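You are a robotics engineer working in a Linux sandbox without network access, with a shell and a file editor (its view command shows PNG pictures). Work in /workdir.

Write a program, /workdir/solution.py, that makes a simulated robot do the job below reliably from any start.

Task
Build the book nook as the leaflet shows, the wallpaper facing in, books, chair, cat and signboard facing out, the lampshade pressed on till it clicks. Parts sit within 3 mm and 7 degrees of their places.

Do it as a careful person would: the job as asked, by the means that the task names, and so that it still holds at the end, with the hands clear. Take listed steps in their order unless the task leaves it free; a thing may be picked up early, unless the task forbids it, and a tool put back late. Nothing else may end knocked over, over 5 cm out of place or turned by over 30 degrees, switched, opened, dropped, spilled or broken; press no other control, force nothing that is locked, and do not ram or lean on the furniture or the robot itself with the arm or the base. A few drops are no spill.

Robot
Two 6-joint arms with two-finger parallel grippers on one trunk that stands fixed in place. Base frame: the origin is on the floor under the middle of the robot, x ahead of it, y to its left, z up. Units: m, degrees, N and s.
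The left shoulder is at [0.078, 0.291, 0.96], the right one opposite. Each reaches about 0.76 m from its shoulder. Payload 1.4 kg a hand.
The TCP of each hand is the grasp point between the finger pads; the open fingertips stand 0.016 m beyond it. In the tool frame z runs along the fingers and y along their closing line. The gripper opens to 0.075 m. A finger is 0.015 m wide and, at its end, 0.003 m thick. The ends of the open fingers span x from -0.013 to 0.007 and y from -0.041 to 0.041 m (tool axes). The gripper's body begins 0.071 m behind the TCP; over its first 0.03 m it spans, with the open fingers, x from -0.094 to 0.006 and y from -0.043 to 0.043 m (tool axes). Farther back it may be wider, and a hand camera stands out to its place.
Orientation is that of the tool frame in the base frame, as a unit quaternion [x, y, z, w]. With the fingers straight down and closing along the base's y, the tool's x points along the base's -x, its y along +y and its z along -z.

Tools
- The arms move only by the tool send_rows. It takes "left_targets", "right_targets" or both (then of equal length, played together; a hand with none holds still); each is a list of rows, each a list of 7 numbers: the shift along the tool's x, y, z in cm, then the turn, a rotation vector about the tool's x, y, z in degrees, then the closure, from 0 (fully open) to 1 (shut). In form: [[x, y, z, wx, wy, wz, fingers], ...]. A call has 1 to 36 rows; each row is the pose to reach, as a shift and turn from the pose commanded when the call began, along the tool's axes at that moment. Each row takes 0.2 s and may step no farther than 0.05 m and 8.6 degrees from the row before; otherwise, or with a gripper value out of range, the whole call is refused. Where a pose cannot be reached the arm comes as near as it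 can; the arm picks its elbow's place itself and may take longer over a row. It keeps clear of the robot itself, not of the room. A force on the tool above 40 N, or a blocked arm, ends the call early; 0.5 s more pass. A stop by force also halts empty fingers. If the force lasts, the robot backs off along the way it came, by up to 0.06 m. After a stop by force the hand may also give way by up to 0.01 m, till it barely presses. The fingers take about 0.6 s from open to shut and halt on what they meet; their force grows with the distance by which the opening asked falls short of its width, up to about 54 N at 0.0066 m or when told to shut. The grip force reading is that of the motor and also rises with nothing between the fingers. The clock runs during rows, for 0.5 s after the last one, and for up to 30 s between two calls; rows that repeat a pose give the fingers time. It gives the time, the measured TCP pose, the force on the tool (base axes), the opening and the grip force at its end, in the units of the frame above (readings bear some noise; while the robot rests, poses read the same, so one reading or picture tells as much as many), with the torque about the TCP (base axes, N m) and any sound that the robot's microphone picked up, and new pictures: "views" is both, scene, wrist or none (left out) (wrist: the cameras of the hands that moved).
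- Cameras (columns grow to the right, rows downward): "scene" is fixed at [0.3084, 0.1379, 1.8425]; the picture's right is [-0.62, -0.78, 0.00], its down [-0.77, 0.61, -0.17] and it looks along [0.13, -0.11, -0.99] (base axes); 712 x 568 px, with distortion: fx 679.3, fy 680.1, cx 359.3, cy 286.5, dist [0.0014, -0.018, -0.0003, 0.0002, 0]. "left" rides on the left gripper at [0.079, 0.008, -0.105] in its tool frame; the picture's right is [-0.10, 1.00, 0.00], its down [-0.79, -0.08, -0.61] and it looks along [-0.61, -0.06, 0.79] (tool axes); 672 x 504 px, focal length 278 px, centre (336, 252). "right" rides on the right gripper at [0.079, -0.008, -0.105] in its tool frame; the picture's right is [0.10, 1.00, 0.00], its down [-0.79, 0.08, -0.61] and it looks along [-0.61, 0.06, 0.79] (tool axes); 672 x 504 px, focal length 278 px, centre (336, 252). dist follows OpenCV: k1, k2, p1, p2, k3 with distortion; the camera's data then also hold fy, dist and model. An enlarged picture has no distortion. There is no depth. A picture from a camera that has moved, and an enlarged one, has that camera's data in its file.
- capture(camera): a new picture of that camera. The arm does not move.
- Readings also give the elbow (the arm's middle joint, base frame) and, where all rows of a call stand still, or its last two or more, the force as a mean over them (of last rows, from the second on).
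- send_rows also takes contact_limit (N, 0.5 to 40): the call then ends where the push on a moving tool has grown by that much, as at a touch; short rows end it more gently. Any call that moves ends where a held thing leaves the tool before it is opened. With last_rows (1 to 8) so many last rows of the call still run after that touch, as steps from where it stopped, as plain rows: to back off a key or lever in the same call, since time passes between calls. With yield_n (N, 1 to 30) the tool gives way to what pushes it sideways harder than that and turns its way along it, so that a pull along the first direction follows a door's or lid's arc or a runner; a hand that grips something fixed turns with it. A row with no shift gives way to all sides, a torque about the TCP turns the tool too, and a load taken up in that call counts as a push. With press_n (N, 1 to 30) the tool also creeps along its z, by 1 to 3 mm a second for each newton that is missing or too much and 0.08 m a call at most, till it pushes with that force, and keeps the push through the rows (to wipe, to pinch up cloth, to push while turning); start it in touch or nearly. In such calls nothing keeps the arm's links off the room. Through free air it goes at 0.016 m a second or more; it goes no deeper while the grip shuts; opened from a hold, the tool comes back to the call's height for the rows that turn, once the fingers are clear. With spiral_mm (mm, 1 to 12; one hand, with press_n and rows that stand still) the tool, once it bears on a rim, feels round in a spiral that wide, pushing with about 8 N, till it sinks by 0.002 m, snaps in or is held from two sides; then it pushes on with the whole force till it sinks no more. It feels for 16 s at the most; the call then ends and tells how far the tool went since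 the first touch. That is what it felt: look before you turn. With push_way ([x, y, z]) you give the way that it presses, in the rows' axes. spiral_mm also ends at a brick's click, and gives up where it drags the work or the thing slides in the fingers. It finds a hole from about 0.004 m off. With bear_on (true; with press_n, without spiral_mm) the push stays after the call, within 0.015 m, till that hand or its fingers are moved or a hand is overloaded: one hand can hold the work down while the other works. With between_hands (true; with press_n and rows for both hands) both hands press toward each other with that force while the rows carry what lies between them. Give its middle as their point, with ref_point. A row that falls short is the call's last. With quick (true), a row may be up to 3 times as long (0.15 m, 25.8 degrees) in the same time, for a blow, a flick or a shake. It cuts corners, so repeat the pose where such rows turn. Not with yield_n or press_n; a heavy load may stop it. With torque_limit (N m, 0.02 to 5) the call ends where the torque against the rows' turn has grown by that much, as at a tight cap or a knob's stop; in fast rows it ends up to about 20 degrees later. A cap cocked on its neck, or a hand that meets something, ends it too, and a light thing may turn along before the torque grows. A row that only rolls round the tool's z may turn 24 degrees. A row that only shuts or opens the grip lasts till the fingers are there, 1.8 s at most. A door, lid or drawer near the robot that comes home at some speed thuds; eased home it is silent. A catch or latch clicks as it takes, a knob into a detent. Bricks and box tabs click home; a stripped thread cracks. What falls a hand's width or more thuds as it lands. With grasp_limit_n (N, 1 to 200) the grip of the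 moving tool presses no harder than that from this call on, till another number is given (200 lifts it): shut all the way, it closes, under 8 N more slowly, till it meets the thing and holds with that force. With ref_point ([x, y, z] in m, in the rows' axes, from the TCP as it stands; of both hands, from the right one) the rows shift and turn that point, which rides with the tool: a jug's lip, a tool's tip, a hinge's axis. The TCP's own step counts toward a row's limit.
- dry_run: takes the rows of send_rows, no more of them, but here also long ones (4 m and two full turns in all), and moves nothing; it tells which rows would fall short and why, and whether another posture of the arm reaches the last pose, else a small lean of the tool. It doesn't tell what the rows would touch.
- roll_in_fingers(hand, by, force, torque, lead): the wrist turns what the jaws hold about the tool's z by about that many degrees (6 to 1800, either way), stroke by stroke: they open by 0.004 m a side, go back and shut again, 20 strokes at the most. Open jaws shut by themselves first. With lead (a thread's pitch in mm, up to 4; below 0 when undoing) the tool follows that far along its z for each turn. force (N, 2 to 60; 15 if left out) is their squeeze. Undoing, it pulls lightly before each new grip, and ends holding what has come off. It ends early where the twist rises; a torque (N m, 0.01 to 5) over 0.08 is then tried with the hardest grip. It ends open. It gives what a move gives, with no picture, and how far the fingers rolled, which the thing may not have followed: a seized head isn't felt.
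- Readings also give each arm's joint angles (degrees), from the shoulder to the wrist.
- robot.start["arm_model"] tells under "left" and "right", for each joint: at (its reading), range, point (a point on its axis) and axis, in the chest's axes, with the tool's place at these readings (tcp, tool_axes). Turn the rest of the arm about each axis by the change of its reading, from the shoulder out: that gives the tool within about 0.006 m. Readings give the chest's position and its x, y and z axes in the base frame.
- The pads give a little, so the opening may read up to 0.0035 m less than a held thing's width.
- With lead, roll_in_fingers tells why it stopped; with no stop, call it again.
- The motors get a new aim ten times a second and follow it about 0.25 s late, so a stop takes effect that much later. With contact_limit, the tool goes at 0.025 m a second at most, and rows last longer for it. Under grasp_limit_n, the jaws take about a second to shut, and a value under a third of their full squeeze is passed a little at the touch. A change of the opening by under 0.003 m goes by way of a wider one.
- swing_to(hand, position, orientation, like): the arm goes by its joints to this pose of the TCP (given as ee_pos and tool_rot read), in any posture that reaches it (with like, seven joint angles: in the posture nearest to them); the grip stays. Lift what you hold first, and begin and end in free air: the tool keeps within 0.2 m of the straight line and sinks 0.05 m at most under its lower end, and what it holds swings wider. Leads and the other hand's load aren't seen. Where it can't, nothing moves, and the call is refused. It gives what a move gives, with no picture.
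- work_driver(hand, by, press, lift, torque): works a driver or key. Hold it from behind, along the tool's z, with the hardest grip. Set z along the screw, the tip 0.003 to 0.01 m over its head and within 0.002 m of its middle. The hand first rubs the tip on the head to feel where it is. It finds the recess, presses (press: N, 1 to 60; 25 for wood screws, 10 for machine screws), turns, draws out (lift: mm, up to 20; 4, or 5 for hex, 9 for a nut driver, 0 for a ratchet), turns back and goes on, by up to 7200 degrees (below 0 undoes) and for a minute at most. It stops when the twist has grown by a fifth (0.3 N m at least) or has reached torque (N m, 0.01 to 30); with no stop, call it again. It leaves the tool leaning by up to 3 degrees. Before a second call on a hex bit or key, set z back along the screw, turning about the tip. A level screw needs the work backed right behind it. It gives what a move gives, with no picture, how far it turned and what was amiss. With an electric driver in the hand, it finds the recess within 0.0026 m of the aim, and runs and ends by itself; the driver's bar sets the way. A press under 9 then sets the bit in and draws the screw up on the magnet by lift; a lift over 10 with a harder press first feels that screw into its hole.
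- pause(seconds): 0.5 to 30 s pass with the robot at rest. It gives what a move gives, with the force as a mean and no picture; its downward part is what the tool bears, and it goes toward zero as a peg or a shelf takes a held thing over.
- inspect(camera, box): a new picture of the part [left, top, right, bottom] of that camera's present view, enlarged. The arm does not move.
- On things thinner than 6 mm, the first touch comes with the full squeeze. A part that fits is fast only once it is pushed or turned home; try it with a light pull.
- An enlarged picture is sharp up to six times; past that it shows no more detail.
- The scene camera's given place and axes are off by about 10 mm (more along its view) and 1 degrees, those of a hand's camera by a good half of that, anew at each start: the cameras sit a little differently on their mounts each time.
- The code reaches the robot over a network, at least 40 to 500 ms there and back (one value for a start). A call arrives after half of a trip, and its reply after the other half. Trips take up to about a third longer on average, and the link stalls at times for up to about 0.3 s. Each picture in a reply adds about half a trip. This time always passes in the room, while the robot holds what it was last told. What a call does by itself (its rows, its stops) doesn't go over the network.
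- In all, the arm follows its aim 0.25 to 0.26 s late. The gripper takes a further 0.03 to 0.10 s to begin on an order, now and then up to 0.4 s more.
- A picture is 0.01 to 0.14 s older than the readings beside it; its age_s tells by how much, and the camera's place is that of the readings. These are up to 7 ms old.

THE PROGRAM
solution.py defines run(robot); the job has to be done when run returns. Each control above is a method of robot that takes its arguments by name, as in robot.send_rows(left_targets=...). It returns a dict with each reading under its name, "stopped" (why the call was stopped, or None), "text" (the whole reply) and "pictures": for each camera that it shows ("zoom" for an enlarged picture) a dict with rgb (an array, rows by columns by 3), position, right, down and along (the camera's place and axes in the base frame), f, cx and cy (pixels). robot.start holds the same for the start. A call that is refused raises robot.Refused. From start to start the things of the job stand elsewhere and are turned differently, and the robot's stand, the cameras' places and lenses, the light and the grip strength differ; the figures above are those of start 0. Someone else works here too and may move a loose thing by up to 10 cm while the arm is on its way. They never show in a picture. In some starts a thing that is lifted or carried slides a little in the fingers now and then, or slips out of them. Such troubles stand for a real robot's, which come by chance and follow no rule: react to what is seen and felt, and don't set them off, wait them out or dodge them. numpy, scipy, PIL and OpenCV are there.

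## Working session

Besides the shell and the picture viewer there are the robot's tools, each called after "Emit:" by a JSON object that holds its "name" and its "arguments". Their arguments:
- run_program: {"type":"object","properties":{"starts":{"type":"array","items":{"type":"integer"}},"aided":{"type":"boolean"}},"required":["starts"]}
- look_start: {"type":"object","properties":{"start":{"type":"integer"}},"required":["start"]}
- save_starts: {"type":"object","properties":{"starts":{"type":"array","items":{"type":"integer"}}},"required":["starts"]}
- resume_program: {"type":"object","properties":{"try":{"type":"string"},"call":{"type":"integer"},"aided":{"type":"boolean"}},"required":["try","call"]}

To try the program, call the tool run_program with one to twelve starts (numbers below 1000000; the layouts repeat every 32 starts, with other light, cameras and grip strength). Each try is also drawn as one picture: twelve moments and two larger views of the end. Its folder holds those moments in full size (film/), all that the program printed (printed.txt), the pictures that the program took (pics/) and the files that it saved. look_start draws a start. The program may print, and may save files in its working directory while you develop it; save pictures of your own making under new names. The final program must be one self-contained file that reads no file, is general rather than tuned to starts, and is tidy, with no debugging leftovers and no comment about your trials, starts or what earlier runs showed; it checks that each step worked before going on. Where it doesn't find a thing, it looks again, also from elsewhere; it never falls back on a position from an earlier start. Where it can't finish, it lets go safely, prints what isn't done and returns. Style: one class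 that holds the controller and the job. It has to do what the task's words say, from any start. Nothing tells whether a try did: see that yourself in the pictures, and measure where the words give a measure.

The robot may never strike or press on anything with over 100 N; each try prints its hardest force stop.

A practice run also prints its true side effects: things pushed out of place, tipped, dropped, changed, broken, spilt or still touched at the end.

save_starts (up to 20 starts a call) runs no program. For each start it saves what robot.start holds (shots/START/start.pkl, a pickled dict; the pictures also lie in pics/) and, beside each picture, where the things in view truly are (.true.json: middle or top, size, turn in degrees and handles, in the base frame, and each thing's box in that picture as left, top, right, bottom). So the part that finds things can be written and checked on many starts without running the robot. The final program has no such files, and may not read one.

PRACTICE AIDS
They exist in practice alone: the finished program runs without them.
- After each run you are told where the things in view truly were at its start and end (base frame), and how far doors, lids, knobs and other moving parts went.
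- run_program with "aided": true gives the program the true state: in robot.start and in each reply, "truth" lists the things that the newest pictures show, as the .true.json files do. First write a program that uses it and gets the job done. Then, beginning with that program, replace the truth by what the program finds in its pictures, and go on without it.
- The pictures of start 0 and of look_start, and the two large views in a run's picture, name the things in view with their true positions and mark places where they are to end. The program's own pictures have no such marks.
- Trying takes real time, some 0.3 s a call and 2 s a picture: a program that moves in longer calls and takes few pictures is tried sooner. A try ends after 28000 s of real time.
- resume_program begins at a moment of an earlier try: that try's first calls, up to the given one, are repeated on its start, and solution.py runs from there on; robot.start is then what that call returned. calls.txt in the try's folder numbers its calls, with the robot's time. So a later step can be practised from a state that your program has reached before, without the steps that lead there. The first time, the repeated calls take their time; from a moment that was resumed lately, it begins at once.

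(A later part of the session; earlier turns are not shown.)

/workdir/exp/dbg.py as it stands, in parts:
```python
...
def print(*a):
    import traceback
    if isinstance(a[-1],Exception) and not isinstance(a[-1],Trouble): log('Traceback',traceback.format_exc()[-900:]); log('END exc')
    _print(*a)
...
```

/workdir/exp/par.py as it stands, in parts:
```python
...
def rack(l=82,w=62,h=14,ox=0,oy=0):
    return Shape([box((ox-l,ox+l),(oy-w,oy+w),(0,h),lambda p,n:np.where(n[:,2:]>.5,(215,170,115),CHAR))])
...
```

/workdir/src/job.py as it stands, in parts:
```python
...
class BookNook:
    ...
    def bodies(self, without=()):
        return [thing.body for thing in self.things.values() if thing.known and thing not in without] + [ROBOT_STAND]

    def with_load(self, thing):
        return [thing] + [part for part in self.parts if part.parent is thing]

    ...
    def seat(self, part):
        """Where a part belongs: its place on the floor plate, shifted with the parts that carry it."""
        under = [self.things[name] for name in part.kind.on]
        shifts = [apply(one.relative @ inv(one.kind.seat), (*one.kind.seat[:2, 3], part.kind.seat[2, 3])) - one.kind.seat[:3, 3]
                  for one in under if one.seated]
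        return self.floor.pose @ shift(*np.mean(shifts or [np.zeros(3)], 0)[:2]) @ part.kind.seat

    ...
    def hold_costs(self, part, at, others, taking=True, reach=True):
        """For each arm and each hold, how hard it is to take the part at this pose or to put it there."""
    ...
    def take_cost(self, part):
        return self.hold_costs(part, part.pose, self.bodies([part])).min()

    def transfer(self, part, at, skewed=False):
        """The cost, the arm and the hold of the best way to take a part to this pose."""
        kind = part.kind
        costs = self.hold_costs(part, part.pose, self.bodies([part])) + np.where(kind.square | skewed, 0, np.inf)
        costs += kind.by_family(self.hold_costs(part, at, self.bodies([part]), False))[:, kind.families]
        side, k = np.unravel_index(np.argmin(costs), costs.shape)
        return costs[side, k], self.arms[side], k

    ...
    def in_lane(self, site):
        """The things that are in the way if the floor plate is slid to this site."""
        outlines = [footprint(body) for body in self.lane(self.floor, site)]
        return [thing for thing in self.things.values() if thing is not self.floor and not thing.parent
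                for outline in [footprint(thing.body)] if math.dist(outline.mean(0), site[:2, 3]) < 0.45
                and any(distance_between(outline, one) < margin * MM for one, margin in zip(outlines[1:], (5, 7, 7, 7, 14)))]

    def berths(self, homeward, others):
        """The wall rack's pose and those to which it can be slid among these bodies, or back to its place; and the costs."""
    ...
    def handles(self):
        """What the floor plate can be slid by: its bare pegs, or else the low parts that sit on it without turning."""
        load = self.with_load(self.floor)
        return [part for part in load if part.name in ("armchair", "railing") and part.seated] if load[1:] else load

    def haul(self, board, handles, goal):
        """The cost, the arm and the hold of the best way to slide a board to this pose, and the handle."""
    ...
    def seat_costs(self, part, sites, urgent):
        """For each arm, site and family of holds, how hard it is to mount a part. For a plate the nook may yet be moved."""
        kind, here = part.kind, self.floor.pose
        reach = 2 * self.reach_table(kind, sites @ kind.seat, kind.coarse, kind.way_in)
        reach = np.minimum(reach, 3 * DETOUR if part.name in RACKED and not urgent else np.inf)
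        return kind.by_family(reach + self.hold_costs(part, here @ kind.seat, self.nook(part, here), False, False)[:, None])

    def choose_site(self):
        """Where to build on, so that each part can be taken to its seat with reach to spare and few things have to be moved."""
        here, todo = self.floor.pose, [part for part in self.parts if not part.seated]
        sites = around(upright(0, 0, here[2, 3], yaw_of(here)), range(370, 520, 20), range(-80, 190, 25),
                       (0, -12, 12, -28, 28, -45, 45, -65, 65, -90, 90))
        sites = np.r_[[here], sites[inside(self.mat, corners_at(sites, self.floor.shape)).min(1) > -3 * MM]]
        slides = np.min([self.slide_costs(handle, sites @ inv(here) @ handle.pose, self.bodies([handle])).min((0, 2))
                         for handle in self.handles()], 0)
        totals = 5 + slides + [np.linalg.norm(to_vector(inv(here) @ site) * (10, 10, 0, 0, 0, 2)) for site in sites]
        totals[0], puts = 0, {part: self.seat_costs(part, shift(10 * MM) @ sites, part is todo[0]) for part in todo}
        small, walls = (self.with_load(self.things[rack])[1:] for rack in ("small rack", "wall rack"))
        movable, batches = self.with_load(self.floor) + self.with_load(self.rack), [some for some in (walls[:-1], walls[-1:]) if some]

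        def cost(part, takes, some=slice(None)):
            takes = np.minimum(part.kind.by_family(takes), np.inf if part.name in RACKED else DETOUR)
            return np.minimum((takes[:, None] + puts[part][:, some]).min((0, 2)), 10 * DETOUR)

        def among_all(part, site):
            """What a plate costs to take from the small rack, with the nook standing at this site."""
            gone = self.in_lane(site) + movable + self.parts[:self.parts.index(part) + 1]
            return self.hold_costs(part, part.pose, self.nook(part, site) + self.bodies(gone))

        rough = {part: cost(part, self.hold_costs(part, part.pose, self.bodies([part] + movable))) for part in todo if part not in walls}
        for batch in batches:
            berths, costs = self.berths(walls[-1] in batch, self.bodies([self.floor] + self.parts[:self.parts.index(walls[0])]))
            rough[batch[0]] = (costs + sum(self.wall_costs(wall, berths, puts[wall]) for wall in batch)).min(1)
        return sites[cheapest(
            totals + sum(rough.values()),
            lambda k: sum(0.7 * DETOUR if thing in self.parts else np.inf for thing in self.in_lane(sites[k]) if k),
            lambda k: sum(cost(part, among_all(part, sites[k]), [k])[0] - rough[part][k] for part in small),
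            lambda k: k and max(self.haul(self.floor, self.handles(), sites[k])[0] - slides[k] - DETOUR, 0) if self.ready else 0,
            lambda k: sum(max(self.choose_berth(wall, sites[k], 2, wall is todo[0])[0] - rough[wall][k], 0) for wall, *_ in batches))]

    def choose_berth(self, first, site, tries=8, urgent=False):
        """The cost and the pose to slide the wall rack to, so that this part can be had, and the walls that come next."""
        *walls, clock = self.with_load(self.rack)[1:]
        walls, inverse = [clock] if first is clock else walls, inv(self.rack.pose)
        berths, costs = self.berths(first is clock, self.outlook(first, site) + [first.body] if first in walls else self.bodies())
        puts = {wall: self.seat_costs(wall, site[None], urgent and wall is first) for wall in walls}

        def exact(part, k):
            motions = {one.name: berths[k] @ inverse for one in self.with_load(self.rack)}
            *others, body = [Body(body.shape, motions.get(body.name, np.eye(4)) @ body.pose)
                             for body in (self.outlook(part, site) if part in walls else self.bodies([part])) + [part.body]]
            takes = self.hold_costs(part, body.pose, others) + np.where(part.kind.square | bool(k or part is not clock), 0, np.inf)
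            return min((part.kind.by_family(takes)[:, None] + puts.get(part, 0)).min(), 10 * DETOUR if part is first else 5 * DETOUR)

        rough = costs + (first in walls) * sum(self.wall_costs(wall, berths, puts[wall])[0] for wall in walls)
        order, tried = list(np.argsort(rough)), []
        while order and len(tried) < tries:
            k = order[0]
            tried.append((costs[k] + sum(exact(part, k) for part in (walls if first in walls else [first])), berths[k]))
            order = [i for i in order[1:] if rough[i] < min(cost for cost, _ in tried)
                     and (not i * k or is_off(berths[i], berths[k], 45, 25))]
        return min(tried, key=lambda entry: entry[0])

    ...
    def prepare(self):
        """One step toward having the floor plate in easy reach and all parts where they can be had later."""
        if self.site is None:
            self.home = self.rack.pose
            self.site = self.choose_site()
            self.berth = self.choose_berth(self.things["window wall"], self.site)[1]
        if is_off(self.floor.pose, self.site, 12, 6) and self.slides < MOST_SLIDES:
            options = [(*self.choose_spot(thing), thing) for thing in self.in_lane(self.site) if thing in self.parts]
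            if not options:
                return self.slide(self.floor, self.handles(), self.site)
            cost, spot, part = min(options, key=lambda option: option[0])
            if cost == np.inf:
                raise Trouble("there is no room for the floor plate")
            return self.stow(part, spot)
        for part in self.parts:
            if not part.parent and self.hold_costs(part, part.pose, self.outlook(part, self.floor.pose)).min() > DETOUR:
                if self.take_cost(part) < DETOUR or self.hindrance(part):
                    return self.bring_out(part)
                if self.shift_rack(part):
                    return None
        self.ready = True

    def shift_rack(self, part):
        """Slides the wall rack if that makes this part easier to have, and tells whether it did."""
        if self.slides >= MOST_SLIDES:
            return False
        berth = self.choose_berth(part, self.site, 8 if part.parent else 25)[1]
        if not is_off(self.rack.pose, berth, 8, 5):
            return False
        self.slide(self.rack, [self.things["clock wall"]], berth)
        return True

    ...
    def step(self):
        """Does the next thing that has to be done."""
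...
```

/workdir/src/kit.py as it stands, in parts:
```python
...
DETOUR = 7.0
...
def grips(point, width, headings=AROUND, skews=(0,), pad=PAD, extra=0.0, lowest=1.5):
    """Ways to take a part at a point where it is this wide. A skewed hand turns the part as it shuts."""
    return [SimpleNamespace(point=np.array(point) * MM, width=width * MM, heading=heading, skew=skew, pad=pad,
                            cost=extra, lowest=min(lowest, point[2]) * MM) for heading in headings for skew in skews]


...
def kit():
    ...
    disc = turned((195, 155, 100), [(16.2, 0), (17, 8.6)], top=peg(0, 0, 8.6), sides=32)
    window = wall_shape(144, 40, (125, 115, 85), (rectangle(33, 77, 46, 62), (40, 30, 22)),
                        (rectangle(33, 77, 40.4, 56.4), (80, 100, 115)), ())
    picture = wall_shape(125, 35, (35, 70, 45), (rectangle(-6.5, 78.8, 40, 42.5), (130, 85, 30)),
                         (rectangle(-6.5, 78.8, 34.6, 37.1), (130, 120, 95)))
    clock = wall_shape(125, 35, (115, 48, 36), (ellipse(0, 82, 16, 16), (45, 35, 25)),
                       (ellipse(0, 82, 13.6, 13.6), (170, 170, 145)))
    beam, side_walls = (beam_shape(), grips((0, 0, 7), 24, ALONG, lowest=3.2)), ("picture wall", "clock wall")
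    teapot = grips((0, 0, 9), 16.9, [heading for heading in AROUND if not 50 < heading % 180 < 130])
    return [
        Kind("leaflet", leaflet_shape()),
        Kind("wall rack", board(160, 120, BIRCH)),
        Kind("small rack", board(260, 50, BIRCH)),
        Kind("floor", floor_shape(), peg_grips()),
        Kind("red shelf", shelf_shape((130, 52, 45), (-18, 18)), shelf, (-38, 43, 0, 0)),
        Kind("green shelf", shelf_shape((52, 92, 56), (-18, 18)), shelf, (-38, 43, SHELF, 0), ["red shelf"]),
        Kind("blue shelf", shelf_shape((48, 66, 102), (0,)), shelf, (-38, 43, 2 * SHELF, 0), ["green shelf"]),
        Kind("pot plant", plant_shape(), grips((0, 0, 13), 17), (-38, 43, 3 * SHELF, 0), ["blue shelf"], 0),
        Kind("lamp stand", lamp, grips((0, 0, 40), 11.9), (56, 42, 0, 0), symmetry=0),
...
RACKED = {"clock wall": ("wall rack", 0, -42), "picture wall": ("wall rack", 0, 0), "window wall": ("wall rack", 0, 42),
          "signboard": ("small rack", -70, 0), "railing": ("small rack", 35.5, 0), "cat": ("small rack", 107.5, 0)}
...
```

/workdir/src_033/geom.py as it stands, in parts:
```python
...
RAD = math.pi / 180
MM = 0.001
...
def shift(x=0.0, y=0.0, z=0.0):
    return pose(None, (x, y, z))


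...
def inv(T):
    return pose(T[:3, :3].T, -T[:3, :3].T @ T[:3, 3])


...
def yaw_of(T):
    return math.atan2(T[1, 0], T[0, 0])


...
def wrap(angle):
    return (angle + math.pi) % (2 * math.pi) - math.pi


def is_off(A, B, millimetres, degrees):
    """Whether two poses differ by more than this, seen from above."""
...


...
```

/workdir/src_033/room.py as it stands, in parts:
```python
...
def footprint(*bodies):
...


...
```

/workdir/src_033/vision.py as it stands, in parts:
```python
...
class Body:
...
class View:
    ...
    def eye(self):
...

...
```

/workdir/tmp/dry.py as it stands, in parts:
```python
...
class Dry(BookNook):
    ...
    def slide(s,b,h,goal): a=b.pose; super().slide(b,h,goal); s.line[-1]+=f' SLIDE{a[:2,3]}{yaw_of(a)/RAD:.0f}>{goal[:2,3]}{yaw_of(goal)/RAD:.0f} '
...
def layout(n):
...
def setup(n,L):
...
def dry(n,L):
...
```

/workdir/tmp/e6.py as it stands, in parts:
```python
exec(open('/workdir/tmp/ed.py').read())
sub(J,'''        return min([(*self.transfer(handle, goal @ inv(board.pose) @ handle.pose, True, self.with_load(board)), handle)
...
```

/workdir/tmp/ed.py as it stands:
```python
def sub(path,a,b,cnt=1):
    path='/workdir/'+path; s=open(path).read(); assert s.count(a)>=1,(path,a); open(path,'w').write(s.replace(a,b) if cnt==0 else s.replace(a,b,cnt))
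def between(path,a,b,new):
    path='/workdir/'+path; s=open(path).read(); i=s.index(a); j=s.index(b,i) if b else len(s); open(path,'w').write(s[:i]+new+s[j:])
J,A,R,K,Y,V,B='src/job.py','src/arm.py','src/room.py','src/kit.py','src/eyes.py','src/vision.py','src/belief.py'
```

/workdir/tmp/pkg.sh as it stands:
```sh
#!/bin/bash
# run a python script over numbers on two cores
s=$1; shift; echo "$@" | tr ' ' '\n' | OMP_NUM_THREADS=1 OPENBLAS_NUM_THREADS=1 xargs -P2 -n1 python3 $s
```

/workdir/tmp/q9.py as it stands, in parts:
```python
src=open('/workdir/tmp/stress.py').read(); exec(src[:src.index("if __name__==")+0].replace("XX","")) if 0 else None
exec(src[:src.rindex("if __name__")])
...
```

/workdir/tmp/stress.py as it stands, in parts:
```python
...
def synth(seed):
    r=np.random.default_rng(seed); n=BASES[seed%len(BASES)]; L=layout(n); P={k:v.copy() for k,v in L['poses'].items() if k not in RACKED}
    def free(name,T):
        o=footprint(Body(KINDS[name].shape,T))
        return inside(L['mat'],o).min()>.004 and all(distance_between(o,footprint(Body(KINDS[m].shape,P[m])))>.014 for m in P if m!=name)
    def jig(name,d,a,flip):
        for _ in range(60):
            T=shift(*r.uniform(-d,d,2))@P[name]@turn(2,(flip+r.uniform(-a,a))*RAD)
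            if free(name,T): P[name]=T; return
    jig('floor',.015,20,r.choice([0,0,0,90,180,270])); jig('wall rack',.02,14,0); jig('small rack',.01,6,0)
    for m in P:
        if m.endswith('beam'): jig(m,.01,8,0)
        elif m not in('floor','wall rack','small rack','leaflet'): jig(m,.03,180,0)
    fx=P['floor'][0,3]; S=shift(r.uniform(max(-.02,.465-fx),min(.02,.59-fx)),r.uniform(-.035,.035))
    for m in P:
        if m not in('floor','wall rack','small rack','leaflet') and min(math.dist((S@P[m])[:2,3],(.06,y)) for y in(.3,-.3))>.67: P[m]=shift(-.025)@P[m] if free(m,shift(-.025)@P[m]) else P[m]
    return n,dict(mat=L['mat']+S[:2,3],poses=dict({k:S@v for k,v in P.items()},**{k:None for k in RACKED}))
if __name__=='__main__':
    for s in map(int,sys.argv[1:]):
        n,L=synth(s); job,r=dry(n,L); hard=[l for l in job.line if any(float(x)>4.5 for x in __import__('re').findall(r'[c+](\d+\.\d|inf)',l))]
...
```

```bash
cd /workdir && cat > tmp/q34.py <<'EOF'
src=open('/workdir/tmp/stress.py').read(); exec(src[:src.index("if __name__=='__main__':\n    for s")])
def far(T):
    d=[(math.dist(T[:2,3],(.06,y)),wrap(yaw_of(T)-math.atan2(T[1,3]-y,T[0,3]-.06))/RAD) for y in (.3,-.3)]; return min(d)
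for n in range(32,44):
    P=layout(n)['poses']; print(n,'teapot %.3f %.0f'%far(P['teapot']),' far:',[(m[:9],round(far(T)[0],3)) for m,T in P.items() if m not in RACKED and m not in('leaflet','floor','wall rack','small rack') and far(T)[0]>.6])
for s in (2,24,36):
    n,L=synth(s); print(s,far(L['poses']['teapot']),L['poses']['teapot'][:2,3])
    job=setup(n,L); t=job.things['teapot']; print(job.hold_costs(t,t.pose,[]).min(), job.take_cost(t))
EOF
python3 tmp/q34.py; sed -n 1,208p src/arm.py
```

```text
32 teapot 0.636 -174  far: [('red shelf', 0.688), ('footstool', 0.602), ('teapot', 0.636)]
33 teapot 0.431 -154  far: []
34 teapot 0.538 107  far: [('green she', 0.639), ('table dis', 0.667)]
35 teapot 0.604 151  far: [('teapot', 0.604)]
36 teapot 0.466 89  far: []
37 teapot 0.532 -162  far: [('pot plant', 0.651), ('lamp stan', 0.608)]
38 teapot 0.456 173  far: [('red shelf', 0.608), ('green she', 0.68), ('pot plant', 0.652)]
39 teapot 0.445 82  far: []
40 teapot 0.645 42  far: [('table leg', 0.684), ('teapot', 0.645)]
41 teapot 0.408 58  far: [('pot plant', 0.623)]
42 teapot 0.390 167  far: [('pot plant', 0.608)]
43 teapot 0.419 108  far: [('red shelf', 0.614), ('green she', 0.637), ('armchair', 0.667)]
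2 (0.5680664710620223, 107.86835852891727) [ 0.59 -0.08]
0.40328216606096295 0.40328216606096295
24 (0.6413066282966651, 115.20857101522888) [0.68 0.14]
0.9451751946259692 3.891364627301888
36 (0.6623457903300378, -84.11292651265613) [0.69 0.1 ]
inf inf


# ---------------------------------------------------------------- the arms

SHOULDER, UPPER, FOREARM, FOREARM_RISE, WRIST = 0.02, 0.264, 0.245, 0.06, 0.0737
HAND = np.array([0.044, 0, 0.1666])
OPEN = 0.075
STIFFNESS = np.array([80, 80, 80, 10, 10, 10])
SLOP, DRIFT = np.array([0.1, 0.04, 0.04, 0.04, 0.1, 0.1]) * RAD, np.full(6, 0.16 * RAD)
ROW = np.array([100, 100, 100, 1 / RAD, 1 / RAD, 1 / RAD])


def eased(count):
    """Shares of a way that begins and ends slowly."""
    shares = np.arange(1, count + 1) / count
    return shares - 0.45 * np.sin(2 * math.pi * shares) / (2 * math.pi)


def lasting(steps):
    """The shares of two errors of the joints that outlast these steps: one goes with the posture, one with any move."""
    most = np.abs(steps).max(-1, keepdims=True) * np.ones(6)
    return np.exp(-(most / (25 * RAD)) ** 2), np.exp(-np.abs(steps) / (2 * RAD) - np.minimum(0.1, most / (2 * RAD)))


def finger_shape(gap):
    """The two fingers as the hand's camera sees them, in the tool frame."""
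    levels = [(16, -5.6, -0.4, 2.2), (-9.5, -27.3, 0.2, 6.9), (-42, -59.6, 2.9, 20.2)]
    rings = [np.array([(x, gap / MM / 2 + y, z) for x in (back, 6.5) for y in ys]) for z, back, *ys in levels]
    shape = Shape([Solid(np.r_[a, b] * (1, side, 1), BLACK) for side in (-1, 1) for a, b in zip(rings, rings[1:])])
    real = shape.edges[:, :2, 2].max(1) - np.minimum(shape.edges[:, :2, 2].min(1), 0) > 5 * MM
    shape.edges, shape.crease = shape.edges[real], np.zeros(real.sum(), bool)
    return shape


PALM = Shape([box((-97, 8), (-66, 66), (-88, -43), BLACK, False),
              lathe([(30, -197), (30, -88)], UNKNOWN, (-44, 0), 8, False),
              box((-125, -15), (-30, 30), (-197, -137), UNKNOWN, False)])


class Arm:
    """What is known of an arm: its kinematics, its readings, the pose it was told and the pose it is believed to have."""

    def __init__(self, start, side, belief):
        self.side, self.belief = side, belief
        left = side == "left"
        self.signs = np.array([-1, 1, 1, 1, -1, -1.0]) if left else np.ones(6)
        self.base = np.array([0.06, 0.3 if left else -0.3, 0.96])
        ends = np.array(start["arm_model"][side]["range"]).T
        self.limits = np.sort([self.own_angles(end) for end in ends], axis=0)
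        self.keys = [side + " joints", side + " drift", side + " slop"]
        self.eye_keys = self.keys + [side + " eye"]
        self.forget()
        self.angles = self.own_angles(start[side + "_joint angles"])
        self.slack, self.closure, self.load, self.held_gap = np.zeros(3), 0.0, None, 0.0
        self.pressing, self.adrift = None, False
        self.rest = np.array([0.045, 0.535, 1.02, 94 * RAD, 0.05]) * ((1, 1, 1, 1, 1) if left else (1, -1, 1, -1, 1))
        self.lag, self.friction = np.array([(0, -0.12, -0.13, 0.06, 0, 0), (0.29, 0.85, 0.55, 0.47, 0.47, 0.37)]) * RAD
        self.note(start)
        self.aim, self.lens, self.balance = self.forward(self.angles), View(start["pictures"][side]), None
        self.mount = inv(self.aim) @ self.lens.given

    def forget(self):
        """Back to what is known beforehand of the joints' offsets, sag and backlash and of the camera's mount."""
        self.belief.reset(self.side + " joints", np.r_[np.full(6, 2 * RAD), np.full(3, 0.03), np.full(3, 0.15 * RAD),
                                                       np.full(3, 0.5 * MM)])
        self.belief.reset(self.side + " drift", DRIFT)
        self.belief.reset(self.side + " slop", SLOP)
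        self.belief.reset(self.side + " eye", spread(6, 6, 0.6, 0.6))

    def own_angles(self, reading):
        return (np.array(reading)[[0, 1, 3, 4, 5, 6]] - (0, 0, 0, 0, 90, 0)) * RAD * self.signs

    def forward(self, q):
        pitches = np.cumsum(q[1:4])
        s, c = np.sin(pitches), np.cos(pitches)
        out = SHOULDER + UPPER * s[0] + FOREARM * s[1] - FOREARM_RISE * c[1] + WRIST * s[2]
        up = UPPER * c[0] + FOREARM * c[1] + FOREARM_RISE * s[1] + WRIST * c[2]
        T = turn(2, q[0]) @ turn(1, pitches[2]) @ turn(0, q[4]) @ turn(2, q[5])
        T[:3, 3] = self.base + (out * math.cos(q[0]), out * math.sin(q[0]), up) + T[:3, :3] @ HAND
        return T

    def solve(self, poses):
        """Joint angles for one or many poses, and the room that is left: to the joints' ends and to full stretch."""
        R = poses[..., :3, :3]
        wrist = poses[..., :3, 3] - R @ HAND - self.base
        azimuth = np.arctan2(wrist[..., 1], wrist[..., 0])
        c, s = np.cos(azimuth)[..., None], np.sin(azimuth)[..., None]
        out, side = c * R[..., 0, :] + s * R[..., 1, :], c * R[..., 1, :] - s * R[..., 0, :]
        pitch = np.arctan2(out[..., 2], R[..., 2, 2]) % (2 * math.pi)
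        r = np.hypot(wrist[..., 0], wrist[..., 1]) - SHOULDER - WRIST * np.sin(pitch)
        h = wrist[..., 2] - WRIST * np.cos(pitch)
        lower = math.hypot(FOREARM, FOREARM_RISE)
        bend = np.arccos(np.clip((r * r + h * h - UPPER ** 2 - lower ** 2) / (2 * UPPER * lower), -1, 1))
        shoulder = np.arctan2(r, h) - np.arctan2(lower * np.sin(bend), UPPER + lower * np.cos(bend))
        elbow = bend + math.atan2(FOREARM_RISE, FOREARM)
        q = np.stack([azimuth, shoulder, elbow, pitch - shoulder - elbow, -np.arcsin(np.clip(side[..., 2], -1, 1)),
                      np.arctan2(side[..., 0], side[..., 1])], -1)
        return q, np.minimum(q - self.limits[0], self.limits[1] - q).min(-1), UPPER + lower - np.hypot(r, h)

    def error(self, q):
        """How far the links stand from the motors' readings, by the joints' offsets and their sag."""
        values = self.belief[self.side + " joints"]
        fore = q[..., 1] + q[..., 2]
        wrist = 0.1 * np.sin(fore + q[..., 3])
        elbow = wrist + 1.6 * (FOREARM * np.sin(fore) - FOREARM_RISE * np.cos(fore))
        none = np.zeros_like(fore)
        sag = np.stack([none, elbow + 0.69 * np.sin(q[..., 1]), elbow, wrist, none, none], -1)
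        return values[:6] + sag * np.r_[0, values[6:9], 0, 0]

    @property
    def pose(self):
        values = self.belief[self.side + " joints"]
        q = self.angles + self.error(self.angles) + self.belief[self.side + " drift"] + self.belief[self.side + " slop"]
        q[[0, 4, 5]] += values[9:12] * self.slack
        T = self.forward(q)
        T[:3, 3] += values[12:]
        return T

    @property
    def camera(self):
        return self.pose @ self.mount @ from_vector(self.belief[self.side + " eye"])

    @property
    def bodies(self):
        at = self.pose
        return [Body(finger_shape(self.gap), at), Body(PALM, at)]

    @property
    def parked(self):
        return math.dist(self.pose[:3, 3], self.rest[:3]) < 0.06

    @property
    def fence(self):
        """A tall body around the whole arm and onward, seen from above."""
        out = turn(2, self.angles[0])[:3, :3]
        links = self.base + np.array([(x, y, 0) for x in (0, 0.9) for y in (-0.06, 0.06)]) @ out.T
        points = np.r_[links, apply(self.pose, np.r_[palm_cloud(0.03), finger_cloud(0.03)])][:, :2] / MM
        outline = points[ConvexHull(points).vertices]
        return Body(Shape([Solid([(x, y, z) for x, y in outline for z in (700, 1500)], UNKNOWN, False)]), np.eye(4))

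    def motor_angles(self, poses):
        """The readings at which the tool will truly have these poses, if it goes there from where it is."""
        values, drift, slop = (self.belief[key] for key in self.keys)
        q = self.solve(shift(*-values[12:]) @ poses)[0]
        q = q - self.error(q - self.error(q))
        drift_kept, slop_kept = lasting(q - self.angles)
        q -= drift * drift_kept + slop * slop_kept
        step = (q - self.angles)[..., [0, 4, 5]] - values[9:12] * self.slack
        q[..., [0, 4, 5]] -= values[9:12] * np.clip(self.slack + step / (0.1 * RAD), -1, 1)
        return q

    def note(self, reply):
        """Takes the readings of a reply."""
        self.gap = reply[self.side + "_finger_gap"]
        tool = pose(Rotation.from_quat(reply[self.side + "_tool_rot"]).as_matrix(), reply[self.side + "_ee_pos"])
        angles = self.solve(tool)[0]
        step, self.angles = angles - self.angles, angles
        self.slack = np.clip(self.slack + step[[0, 4, 5]] / (0.1 * RAD), -1, 1)
        for key, kept, size in zip(self.keys[1:], lasting(step), (DRIFT, SLOP)):
            self.belief.fade(key, kept, size * np.sqrt(1 - kept ** 2))

    def lead(self, q, coming_from):
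        """By how much the joints' aims must lead on the way to these angles, for their friction."""
        return self.lag + self.friction * np.clip((q - coming_from) / (0.12 * RAD), -1, 1)

    def bend(self, q, force, point):
        """By how much more they must lead to push with this force, at a point given in the tool's frame."""
        slope = [(apply(self.forward(q + 1e-5 * way), point) - apply(self.forward(q), point)) / 1e-5 for way in np.eye(6)]
        return np.array(slope) @ force / STIFFNESS

    def learn_lag(self, coming_from):
        """After a move through free air, the joints that went far tell how much they trail their aim."""
        way = self.angles - coming_from
        miss = (self.solve(self.aim)[0] - self.angles - self.lag - self.friction * np.sign(way))
        miss = np.where(np.abs(way) > 0.5 * RAD, np.clip(miss, -RAD, RAD), 0)
        self.lag = np.clip(self.lag + 0.04 * miss, -0.8 * RAD, 0.8 * RAD)
        self.friction = np.clip(self.friction + 0.04 * miss * np.sign(way), 0.1 * RAD, 1.2 * RAD)

    def descent(self, tool, point):
        """A function of the height: the motion up from this pose along which no lifting joint comes to stick.

        To that end the hand pitches a little, about a point that rises straight.
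        """
        out = turn(2, self.solve(tool)[0][0])[:3, 0]

        def raised(rate, height):
            return shift(*point + height * UP) @ from_vector(np.r_[0, 0, 0, rate * height * np.cross(UP, out)]) @ shift(*-point)

        rates = np.linspace(-0.2, 0.2, 17) * RAD / MM
        here, aside, *above = self.solve(np.array([np.eye(4), shift(*out * MM)] + [raised(rate, 6 * MM) for rate in rates]) @ tool)[0]
        moving = (np.abs(above - here) / (np.abs(aside - here) + 0.15 * RAD))[:, 1:4].min(1)
        return functools.partial(raised, rates[np.argmax(np.minimum(moving, 2.5) - 3 * np.abs(rates) * MM / RAD)])


class SceneCamera:
    """What is known of the fixed camera."""

    def __init__(self, start, belief):
        self.side, self.belief, self.eye_keys = "scene", belief, ["scene eye"]
        self.lens, self.balance = View(start["pictures"]["scene"]), None
        self.forget()

    def forget(self):
        self.belief.reset("scene eye", spread(10, 16, 1, 1))

    @property
    def camera(self):
        return self.lens.given @ from_vector(self.belief["scene eye"])
```

```bash
cd /workdir && cat > tmp/e7.py <<'EOF'
exec(open('/workdir/tmp/ed.py').read())
sub(K,'''if not 50 < heading % 180 < 130])
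''','''if not 50 < heading % 180 < 130])
    teapot += grips((0, 0, 9), 16.9, (30, 210), (30, 45)) + grips((0, 0, 9), 16.9, (150, 330), (-30, -45))
''')
EOF
python3 tmp/e7.py; FAST=1 tmp/pkg.sh tmp/stress.py 2 24 36 11 15
cat > tmp/q35.py <<'EOF'
src=open('/workdir/tmp/stress.py').read(); exec(src[:src.index("if __name__=='__main__':\n    for s")])
s=int(sys.argv[1]); n,L=synth(s); job,r=dry(n,L); print(r,job.line)
im=np.full((900,1500,3),255,np.uint8); px=lambda p:np.int32(np.c_[(0.8-p[:,1])*1000,(0.95-p[:,0])*1000])
cv2.polylines(im,[px(job.mat)],True,(0,160,0))
for t in job.things.values():
    if t.known:
        o=px(footprint(t.body)); cv2.polylines(im,[o],True,(0,0,0) if not t.seated else (200,0,0))
        if not t.seated: cv2.putText(im,t.name,tuple(int(v) for v in o.mean(0)),0,.4,(0,0,200))
for a in job.arms: cv2.circle(im,tuple(int(v) for v in px(a.base[None])[0]),680,(200,200,200))
cv2.imwrite(f'/workdir/tmp/l{s}.png',im[50:750,100:1300])
EOF
for s in 2 11 15; do FAST=1 python3 tmp/q35.py $s; done; python3 -c "
import cv2,numpy as np
cv2.imwrite('/workdir/tmp/a.png',np.vstack([cv2.imread(f'/workdir/tmp/l{s}.png')[50:620] for s in (2,11,15)]))"
```

```text
S24 32 ok sim 534s pics 167 cpu 12s -86 -91 -80 stows 5 slides 3 
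S2 34 ok sim 602s pics 183 cpu 17s 175 -72 -96 stows 5 slides 7 
S36 32 ok sim 519s pics 157 cpu 11s -90 -98 -79 stows 3 slides 3 teapot l l47 c7.2 sk-45
S11 43 FAIL the red shelf is out of reach sim 54s pics 13 cpu 8s -93 -84 -87 stows 2 slides 1 
S15 35 FAIL the cat is out of reach sim 321s pics 102 cpu 10s 74 -64 -90 stows 3 slides 1 
34 ok sim 602s pics 183 cpu 18s ['front be l l8 c0.3 STOW[0.4  0.31]', 'back bea l l38 c0.9 STOW[0.61 0.61]', 'floor l l22 c0.4 SLIDE[0.58 0.12]175>[0.47 0.04]147 ', 'red shel r l0 c0.1+0.6+0.0', 'green sh r l47 c1.4 STOW[ 0.55 -0.29]', 'green sh r l22 c0.3+0.3+0.0', 'blue she r l-8 c0.5+0.4+0.0', 'pot plan r l22 c0.1+0.0+0.1', 'lamp sta r l15 c0.1+0.0+0.0', 'lampshad r l15 c0.0+0.0+0.1', 'armchair r l8 c0.3 STOW[ 0.4  -0.26]', 'armchair l l50 c1.3+1.1+0.2', 'footstoo r l22 c0.1+0.1+1.2', 'table le l l43 c1.6+0.4+0.2', 'table di l l50 c3.7+0.2+0.1', 'teapot r l30 c0.5 STOW[ 0.52 -0.11]', 'teapot l l43 c1.0+0.1+2.0', 'railing l l15 c0.3+0.1+0.0', 'cat l l15 c0.3+1.0+0.1', 'clock wa l l43 c2.0 SLIDE[0.63 0.31]-72>[0.63 0.31]3 ', 'railing l l0 c0.2 SLIDE[0.47 0.05]147>[0.47 0.12]57 ', 'window w l l30 c0.3+0.4+0.1', 'railing l l22 c0.6 SLIDE[0.47 0.12]57>[0.47 0.12]-33 ', 'picture  l l30 c0.3+0.4+0.0', 'clock wa l l30 c0.3 SLIDE[0.63 0.31]3>[0.63 0.3 ]-48 ', 'railing l l0 c2.3 SLIDE[0.47 0.12]-33>[0.45 0.1 ]-98 ', 'railing l l0 c1.9 SLIDE[0.45 0.1 ]-98>[0.51 0.14]172 ', 'clock wa l l22 c1.7+1.3+0.0', 'back bea l l38 c0.8+0.1+1.1', 'front be l l15 c0.4+0.0+0.0', 'signboar l l15 c0.2+0.1+0.0']
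43 FAIL the red shelf is out of reach sim 54s pics 13 cpu 9s ['front be l l8 c0.4 STOW[0.52 0.46]', 'back bea l l15 c0.3 STOW[0.52 0.55]', 'floor l l15 c0.2 SLIDE[0.55 0.09]-93>[0.41 0.1 ]-93 ']
35 FAIL the cat is out of reach sim 321s pics 102 cpu 11s ['front be r l8 c0.1 STOW[ 0.37 -0.35]', 'back bea l l8 c0.2 STOW[0.49 0.43]', 'floor l l8 c0.3 SLIDE[0.49 0.07]74>[0.37 0.04]-16 ', 'red shel r l0 c0.2+0.3+0.0', 'green sh r l8 c0.1+0.2+0.0', 'blue she r l15 c0.4+0.1+0.0', 'pot plan r l30 c0.4+0.0+0.1', 'lamp sta l l15 c0.0+0.1+0.1', 'lampshad r l22 c0.1+0.0+0.0', 'armchair r l8 c0.1 STOW[ 0.31 -0.11]', 'armchair l l-8 c0.7+0.2+1.2', 'footstoo r l22 c0.1+0.0+1.2', 'table le r l43 c0.8+0.1+0.2', 'table di r l38 c0.5+0.0+0.2', 'teapot r l38 c0.8+0.4+1.1', 'railing l l8 c0.2+0.1+0.0']
```

View /workdir/tmp/a.png

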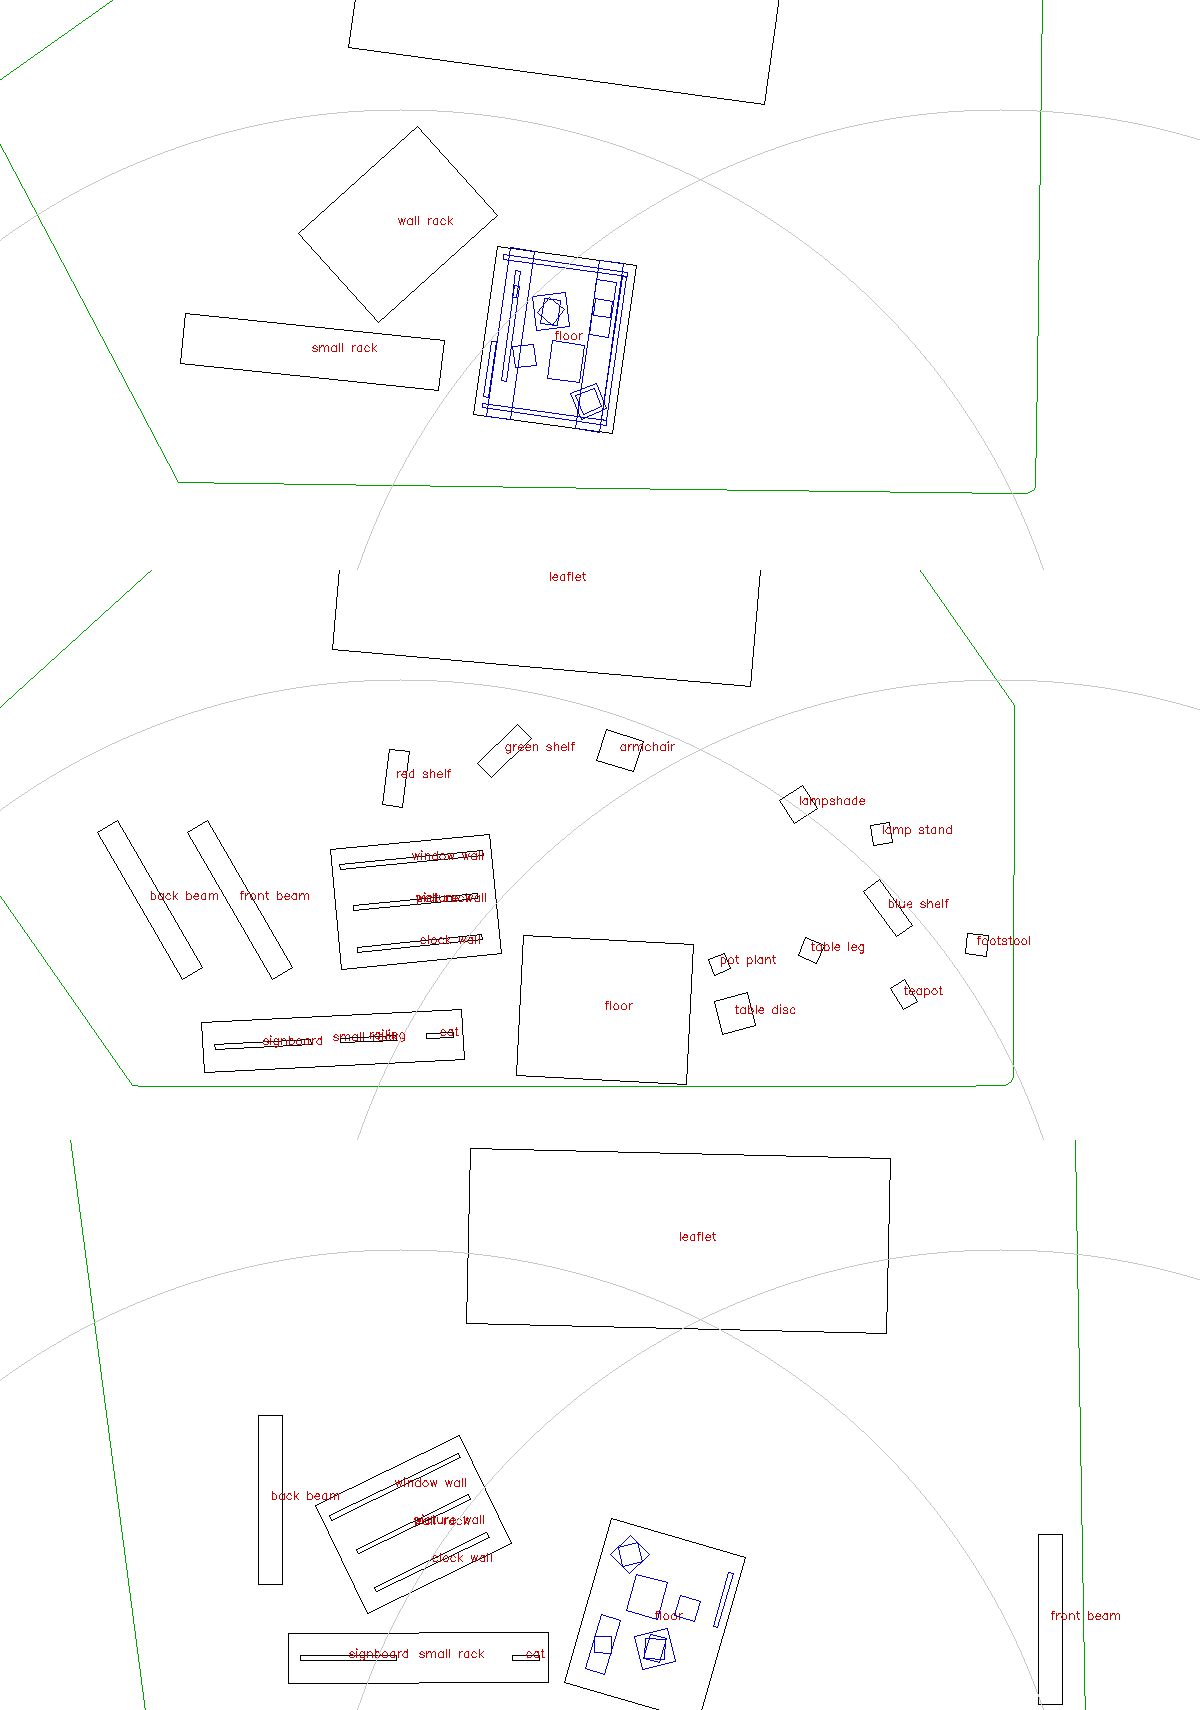

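```bash
cd /workdir && cat > tmp/q36.py <<'EOF'
src=open('/workdir/tmp/stress.py').read(); exec(src[:src.index("if __name__=='__main__':\n    for s")])
def xyz(T): return np.round(np.r_[T[:3,3]*1e3,yaw_of(T)/RAD])
n,L=synth(11); job,r=dry(n,L); p=job.things['red shelf']
print('S11',job.choose_berth(p,job.site,25)[0], len(job.berths(False,job.bodies())[0]))
b,c=job.berths(False,job.bodies()); 
def ex(job,B):
    M=B@inv(job.rack.pose); names=[o.name for o in job.with_load(job.rack)]
    return job.hold_costs(p,p.pose,[Body(b.shape,(M if b.name in names else np.eye(4))@b.pose) for b in job.bodies([p])]).min()
e=np.array([ex(job,B) for B in b]); print(np.isfinite(e).sum(),[(xyz(b[k]),round(c[k],1),round(e[k],1),int((c<c[k]).sum())) for k in np.argsort(c+e)[:4]])
n,L=synth(15); job,r=dry(n,L); p=job.things['cat']
print('S15',job.take_cost(p),job.hold_costs(p,job.seat(p),job.bodies([p]),False).min(),job.transfer(p,job.seat(p))[0])
old=cheapest
def cheapest(costs,*adds):
    for k in np.argsort(costs)[:6]: print(k,round(costs[k],1),[round(float(a(k)),1) for a in adds])
    k=old(costs,*adds); print('->',k,round(costs[k],1),[round(float(a(k)),1) for a in adds]); return k
print(xyz(job.choose_site()))
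print('first'); job=setup(n,L); job.home=job.rack.pose; print(xyz(job.choose_site()))
print('S2'); n,L=synth(2); job=setup(n,L); job.home=job.rack.pose; print(xyz(job.choose_site()))
EOF
FAST=1 python3 tmp/q36.py
```

```text
S11 70.0 28
2 [(array([498., 284., 755., -69.]), np.float64(7.9), np.float64(6.1), 5), (array([498., 284., 755., -84.]), np.float64(7.7), np.float64(7.7), 2), (array([498., 284., 755., -99.]), np.float64(8.0), np.float64(inf), 8), (array([518., 284., 755., -84.]), np.float64(0.0), np.float64(inf), 0)]
S15 0.5955136855018484 0.23562561097250267 inf
0 10.0 [0.0, 0.9, 0.0, 0.0]
82 12.6 [inf, 2.1, 0.0, 0.0]
69 12.6 [inf, 1.5, 0.0, 0.0]
80 12.6 [inf, 2.9, 0.0, 0.0]
71 12.7 [inf, 1.4, 0.0, 0.0]
58 12.8 [0.0, 0.8, 0.0, 0.0]
-> 0 10.0 [0.0, 0.9, 0.0, 0.0]
[370.  45. 755. -16.]
first
65 40.9 [9.8, 0.8, 0.0, 0.0]
76 41.2 [inf, 1.4, 0.0, 0.1]
80 41.8 [inf, 68.7, 0.0, 0.0]
54 42.2 [9.8, 0.2, 0.0, 0.0]
72 43.4 [inf, 0.5, 0.0, 0.0]
63 43.5 [9.8, 0.5, 0.0, 0.0]
-> 65 40.9 [9.8, 0.8, 0.0, 0.0]
[370.  45. 755. -16.]
S2
2 100.4 [44.1, 0.0, 0.0, 0.0]
72 102.3 [24.5, 0.0, 0.0, 0.0]
50 103.0 [39.2, -0.1, 0.0, 0.0]
61 103.3 [29.4, 0.0, 0.0, 0.0]
74 103.5 [19.6, 0.0, 0.0, 0.0]
85 103.6 [14.7, 0.0, 0.0, 0.0]
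-> 93 104.8 [9.8, 0.0, 0.0, 0.0]
[470.  45. 755. 147.]
```

```bash
cd /workdir && cat > tmp/e8.py <<'EOF'
exec(open('/workdir/tmp/ed.py').read())
sub(J,'''        totals[0], puts = 0, {part: self.seat_costs(part, shift(10 * MM) @ sites, part is todo[0]) for part in todo}
''','''        totals[0], puts = 0, {part: np.maximum(*[self.seat_costs(part, shift(x * MM) @ sites, part is todo[0]) for x in (0, 10)])
                              for part in todo}
''')
sub(J,'''lambda k: k and max(self.haul(self.floor, self.handles(), sites[k])[0] - slides[k] - DETOUR, 0) if self.ready else 0,''',
'''lambda k: max(self.haul(self.floor, handles, sites[k])[0] - slides[k] - DETOUR, 0) if k and self.floor not in handles else 0,''')
sub(J,'''        here, todo = self.floor.pose, [part for part in self.parts if not part.seated]
''','''        here, todo, handles = self.floor.pose, [part for part in self.parts if not part.seated], self.handles()
''')
sub(J,'for handle in self.handles()], 0)','for handle in handles], 0)')
sub(J,'''                     and (not i * k or is_off(berths[i], berths[k], 45, 25))]''','''                     and (not i * k or is_off(berths[i], berths[k], *((45, 25) if first in walls else (15, 10))))]''')
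sub(J,'8 if part.parent else 25)','8 if part.parent else 60)')
sub(J,'''        if self.site is None:
            self.home = self.rack.pose
            self.site = self.choose_site()
            self.berth = self.choose_berth(self.things["window wall"], self.site)[1]
''','''        if self.site is None:
            self.home = self.rack.pose if self.home is None else self.home
            self.site = self.choose_site()
            self.berth = self.choose_berth(self.things["window wall"], self.site)[1]
''')
sub(J,'''            if not options:
                return self.slide(self.floor, self.handles(), self.site)
''','''            if not options:
                self.slide(self.floor, self.handles(), self.site)
                self.site = None if self.floor in self.handles() else self.site
                return None
''')
EOF
python3 tmp/e8.py; FAST=1 tmp/pkg.sh tmp/stress.py 2 11 15 14 26 37;  FAST=1 tmp/pkg.sh tmp/dry.py $(seq 32 43) | sed -E 's/ c[0-9.+inf]+//g' | grep -oE '^[0-9]+ .*|(floor|railing|armchair|clock wa) [lr] l-?[0-9]+( sk-?[0-9]+)? SLIDE[^|]*'
```

```text
S11 43 ok sim 525s pics 159 cpu 18s -93 -84 -87 stows 4 slides 2 red shel l l38 c6.1 sk-26
S2 34 ok sim 602s pics 183 cpu 24s 175 -72 -96 stows 5 slides 7 
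S15 35 FAIL the cat is out of reach sim 321s pics 102 cpu 20s 74 -64 -90 stows 3 slides 1 
S14 34 ok sim 544s pics 173 cpu 20s -80 -70 -91 stows 4 slides 6 
S26 34 ok sim 555s pics 174 cpu 25s -175 -81 -87 stows 5 slides 5 clock wa l l53 c6.2
S37 33 ok sim 507s pics 160 cpu 21s -166 -78 -84 stows 3 slides 4 
32 ok sim 499s pics 157 cpu 18s 
floor l l15 SLIDE[0.56 0.12]-87>[0.43 0.12]-87  
clock wa l l0 SLIDE[0.57 0.31]-101>[0.55 0.31]-56  
clock wa l l8 SLIDE[0.55 0.31]-56>[0.54 0.31]-77  
33 ok sim 492s pics 160 cpu 19s 
floor l l38 SLIDE[ 0.58 -0.02]-174>[ 0.43 -0.03]-84  
clock wa l l38 sk13 SLIDE[0.61 0.22]-91>[0.59 0.25]-31  
clock wa l l22 SLIDE[0.59 0.25]-31>[0.57 0.24]-83  
clock wa l l0 SLIDE[0.57 0.24]-83>[0.58 0.25]-115  
34 ok sim 503s pics 160 cpu 17s 
floor l l15 SLIDE[0.55 0.09]-91>[0.43 0.1 ]-91  
clock wa l l38 SLIDE[0.62 0.3 ]-72>[0.62 0.27]-12  
clock wa l l47 SLIDE[0.62 0.27]-12>[0.62 0.29]-80  
clock wa l l43 SLIDE[0.62 0.29]-80>[0.59 0.29]-88  
35 ok sim 506s pics 151 cpu 20s 
floor l l8 SLIDE[0.46 0.11]-178>[0.41 0.04]-178  
36 ok sim 445s pics 146 cpu 18s 
floor l l8 SLIDE[0.5  0.08]110>[0.37 0.04]175  
37 ok sim 501s pics 151 cpu 17s 
floor l l15 SLIDE[0.52 0.03]-89>[0.39 0.04]-101  
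38 ok sim 540s pics 162 cpu 14s 
floor l l15 SLIDE[0.57 0.14]-102>[0.43 0.17]-90  
clock wa l l22 SLIDE[0.58 0.41]-66>[0.58 0.38]-21  
clock wa l l22 SLIDE[0.58 0.38]-21>[0.57 0.37]-74  
39 ok sim 495s pics 151 cpu 16s 
floor l l30 SLIDE[0.55 0.04]-69>[0.39 0.04]-4  
40 ok sim 554s pics 172 cpu 18s 
floor l l15 SLIDE[0.56 0.12]-95>[0.47 0.14]-83  
clock wa l l8 SLIDE[0.54 0.37]-90>[0.54 0.37]-60  
clock wa l l8 SLIDE[0.54 0.37]-60>[0.53 0.37]-74  
41 ok sim 450s pics 151 cpu 16s 
floor l l15 SLIDE[0.51 0.06]-86>[0.43 0.07]-86  
42 ok sim 534s pics 162 cpu 21s 
floor r l22 SLIDE[0.5  0.01]-90>[ 0.37 -0.01]-90  
clock wa l l15 SLIDE[0.56 0.24]-94>[0.56 0.24]-49  
clock wa l l15 SLIDE[0.56 0.24]-49>[0.54 0.26]-94  
43 ok sim 540s pics 160 cpu 19s 
floor l l15 SLIDE[0.55 0.11]-92>[0.43 0.12]-92  
clock wa l l15 SLIDE[0.54 0.31]-95>[0.52 0.37]-170  
clock wa l l8 SLIDE[0.52 0.37]-170>[0.56 0.34]-65  
clock wa l l8 SLIDE[0.56 0.34]-65>[0.54 0.33]-79  
```

```bash
cd /workdir && cat > tmp/e9.py <<'EOF'
exec(open('/workdir/tmp/ed.py').read())
sub(J,'gone = self.in_lane(site) + movable + self.parts[:self.parts.index(part) + 1]','gone = self.in_lane(site) + [self.floor] + self.parts[:self.parts.index(part) + 1]')
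EOF
python3 tmp/e9.py; FAST=1 tmp/pkg.sh tmp/stress.py 15 3 27 39; cat > tmp/q37.py <<'EOF'
src=open('/workdir/tmp/stress.py').read(); exec(src[:src.index("if __name__=='__main__':\n    for s")])
def xyz(T): return np.round(np.r_[T[:3,3]*1e3,yaw_of(T)/RAD])
n,L=synth(2); job=setup(n,L)
while not job.ready: job.step()
print(job.line, xyz(job.rack.pose))
old=cheapest
def cheapest(costs,*adds):
    s=sys._getframe(1).f_locals
    for k in np.argsort(costs)[:8]: print(k,xyz(s['sites'][k]),round(costs[k],1),[round(float(a(k)),1) for a in adds],{p.name[:5]:round(float(v[k])) for p,v in s['rough'].items() if v[k]>4})
    k=old(costs,*adds); print('->',k,round(costs[k],1),[round(float(a(k)),1) for a in adds],{p.name[:5]:round(float(v[k])) for p,v in s['rough'].items() if v[k]>4}); return k
print(xyz(job.choose_site()))
EOF
FAST=1 python3 tmp/q37.py
```

```text
S3 35 ok sim 479s pics 146 cpu 18s 5 -78 -95 stows 2 slides 1 
S15 35 FAIL the cat is out of reach sim 321s pics 102 cpu 20s 74 -64 -90 stows 3 slides 1 
S27 35 ok sim 473s pics 146 cpu 18s 175 -91 -85 stows 2 slides 1 
S39 35 ok sim 497s pics 146 cpu 18s 84 -87 -89 stows 2 slides 1 
['front be l l8 c0.3 STOW[0.4  0.31]', 'back bea l l38 c0.9 STOW[0.61 0.61]', 'floor l l22 c0.4 SLIDE[0.58 0.12]175>[0.47 0.04]147 '] [626. 314. 755. -72.]
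0 [470.  45. 755. 147.] 98.6 [0.0, 0.0, 0.0, 0.0] {'green': 7, 'armch': 9, 'table': 4, 'teapo': 5, 'windo': 54}
79 [470.  20. 755. 135.] 102.9 [4.9, 0.0, 0.0, 0.0] {'green': 7, 'armch': 9, 'table': 4, 'teapo': 5, 'windo': 54}
89 [470.  45. 755. 147.] 103.9 [0.0, 0.0, 0.0, 0.0] {'green': 7, 'armch': 9, 'table': 4, 'teapo': 5, 'windo': 54}
78 [470.  20. 755. 147.] 104.1 [4.9, 0.0, 0.0, 0.1] {'green': 7, 'armch': 9, 'table': 4, 'teapo': 5, 'windo': 54, 'clock': 4}
68 [470.  -5. 755. 135.] 104.7 [9.8, 0.0, 0.0, 0.0] {'green': 7, 'armch': 10, 'table': 4, 'teapo': 5, 'windo': 54}
46 [470. -55. 755. 135.] 104.7 [24.5, 0.0, 0.0, 0.0] {'green': 7, 'armch': 7, 'table': 4, 'teapo': 5, 'windo': 54, 'clock': 5}
67 [470.  -5. 755. 147.] 104.8 [14.7, 0.0, 0.0, 0.0] {'green': 7, 'armch': 9, 'table': 4, 'teapo': 5, 'windo': 54, 'clock': 5}
90 [470.  45. 755. 135.] 105.5 [4.9, 0.0, 0.0, 0.0] {'green': 7, 'armch': 9, 'table': 4, 'teapo': 5, 'windo': 54}
-> 0 98.6 [0.0, 0.0, 0.0, 0.0] {'green': 7, 'armch': 9, 'table': 4, 'teapo': 5, 'windo': 54}
[470.  45. 755. 147.]
```

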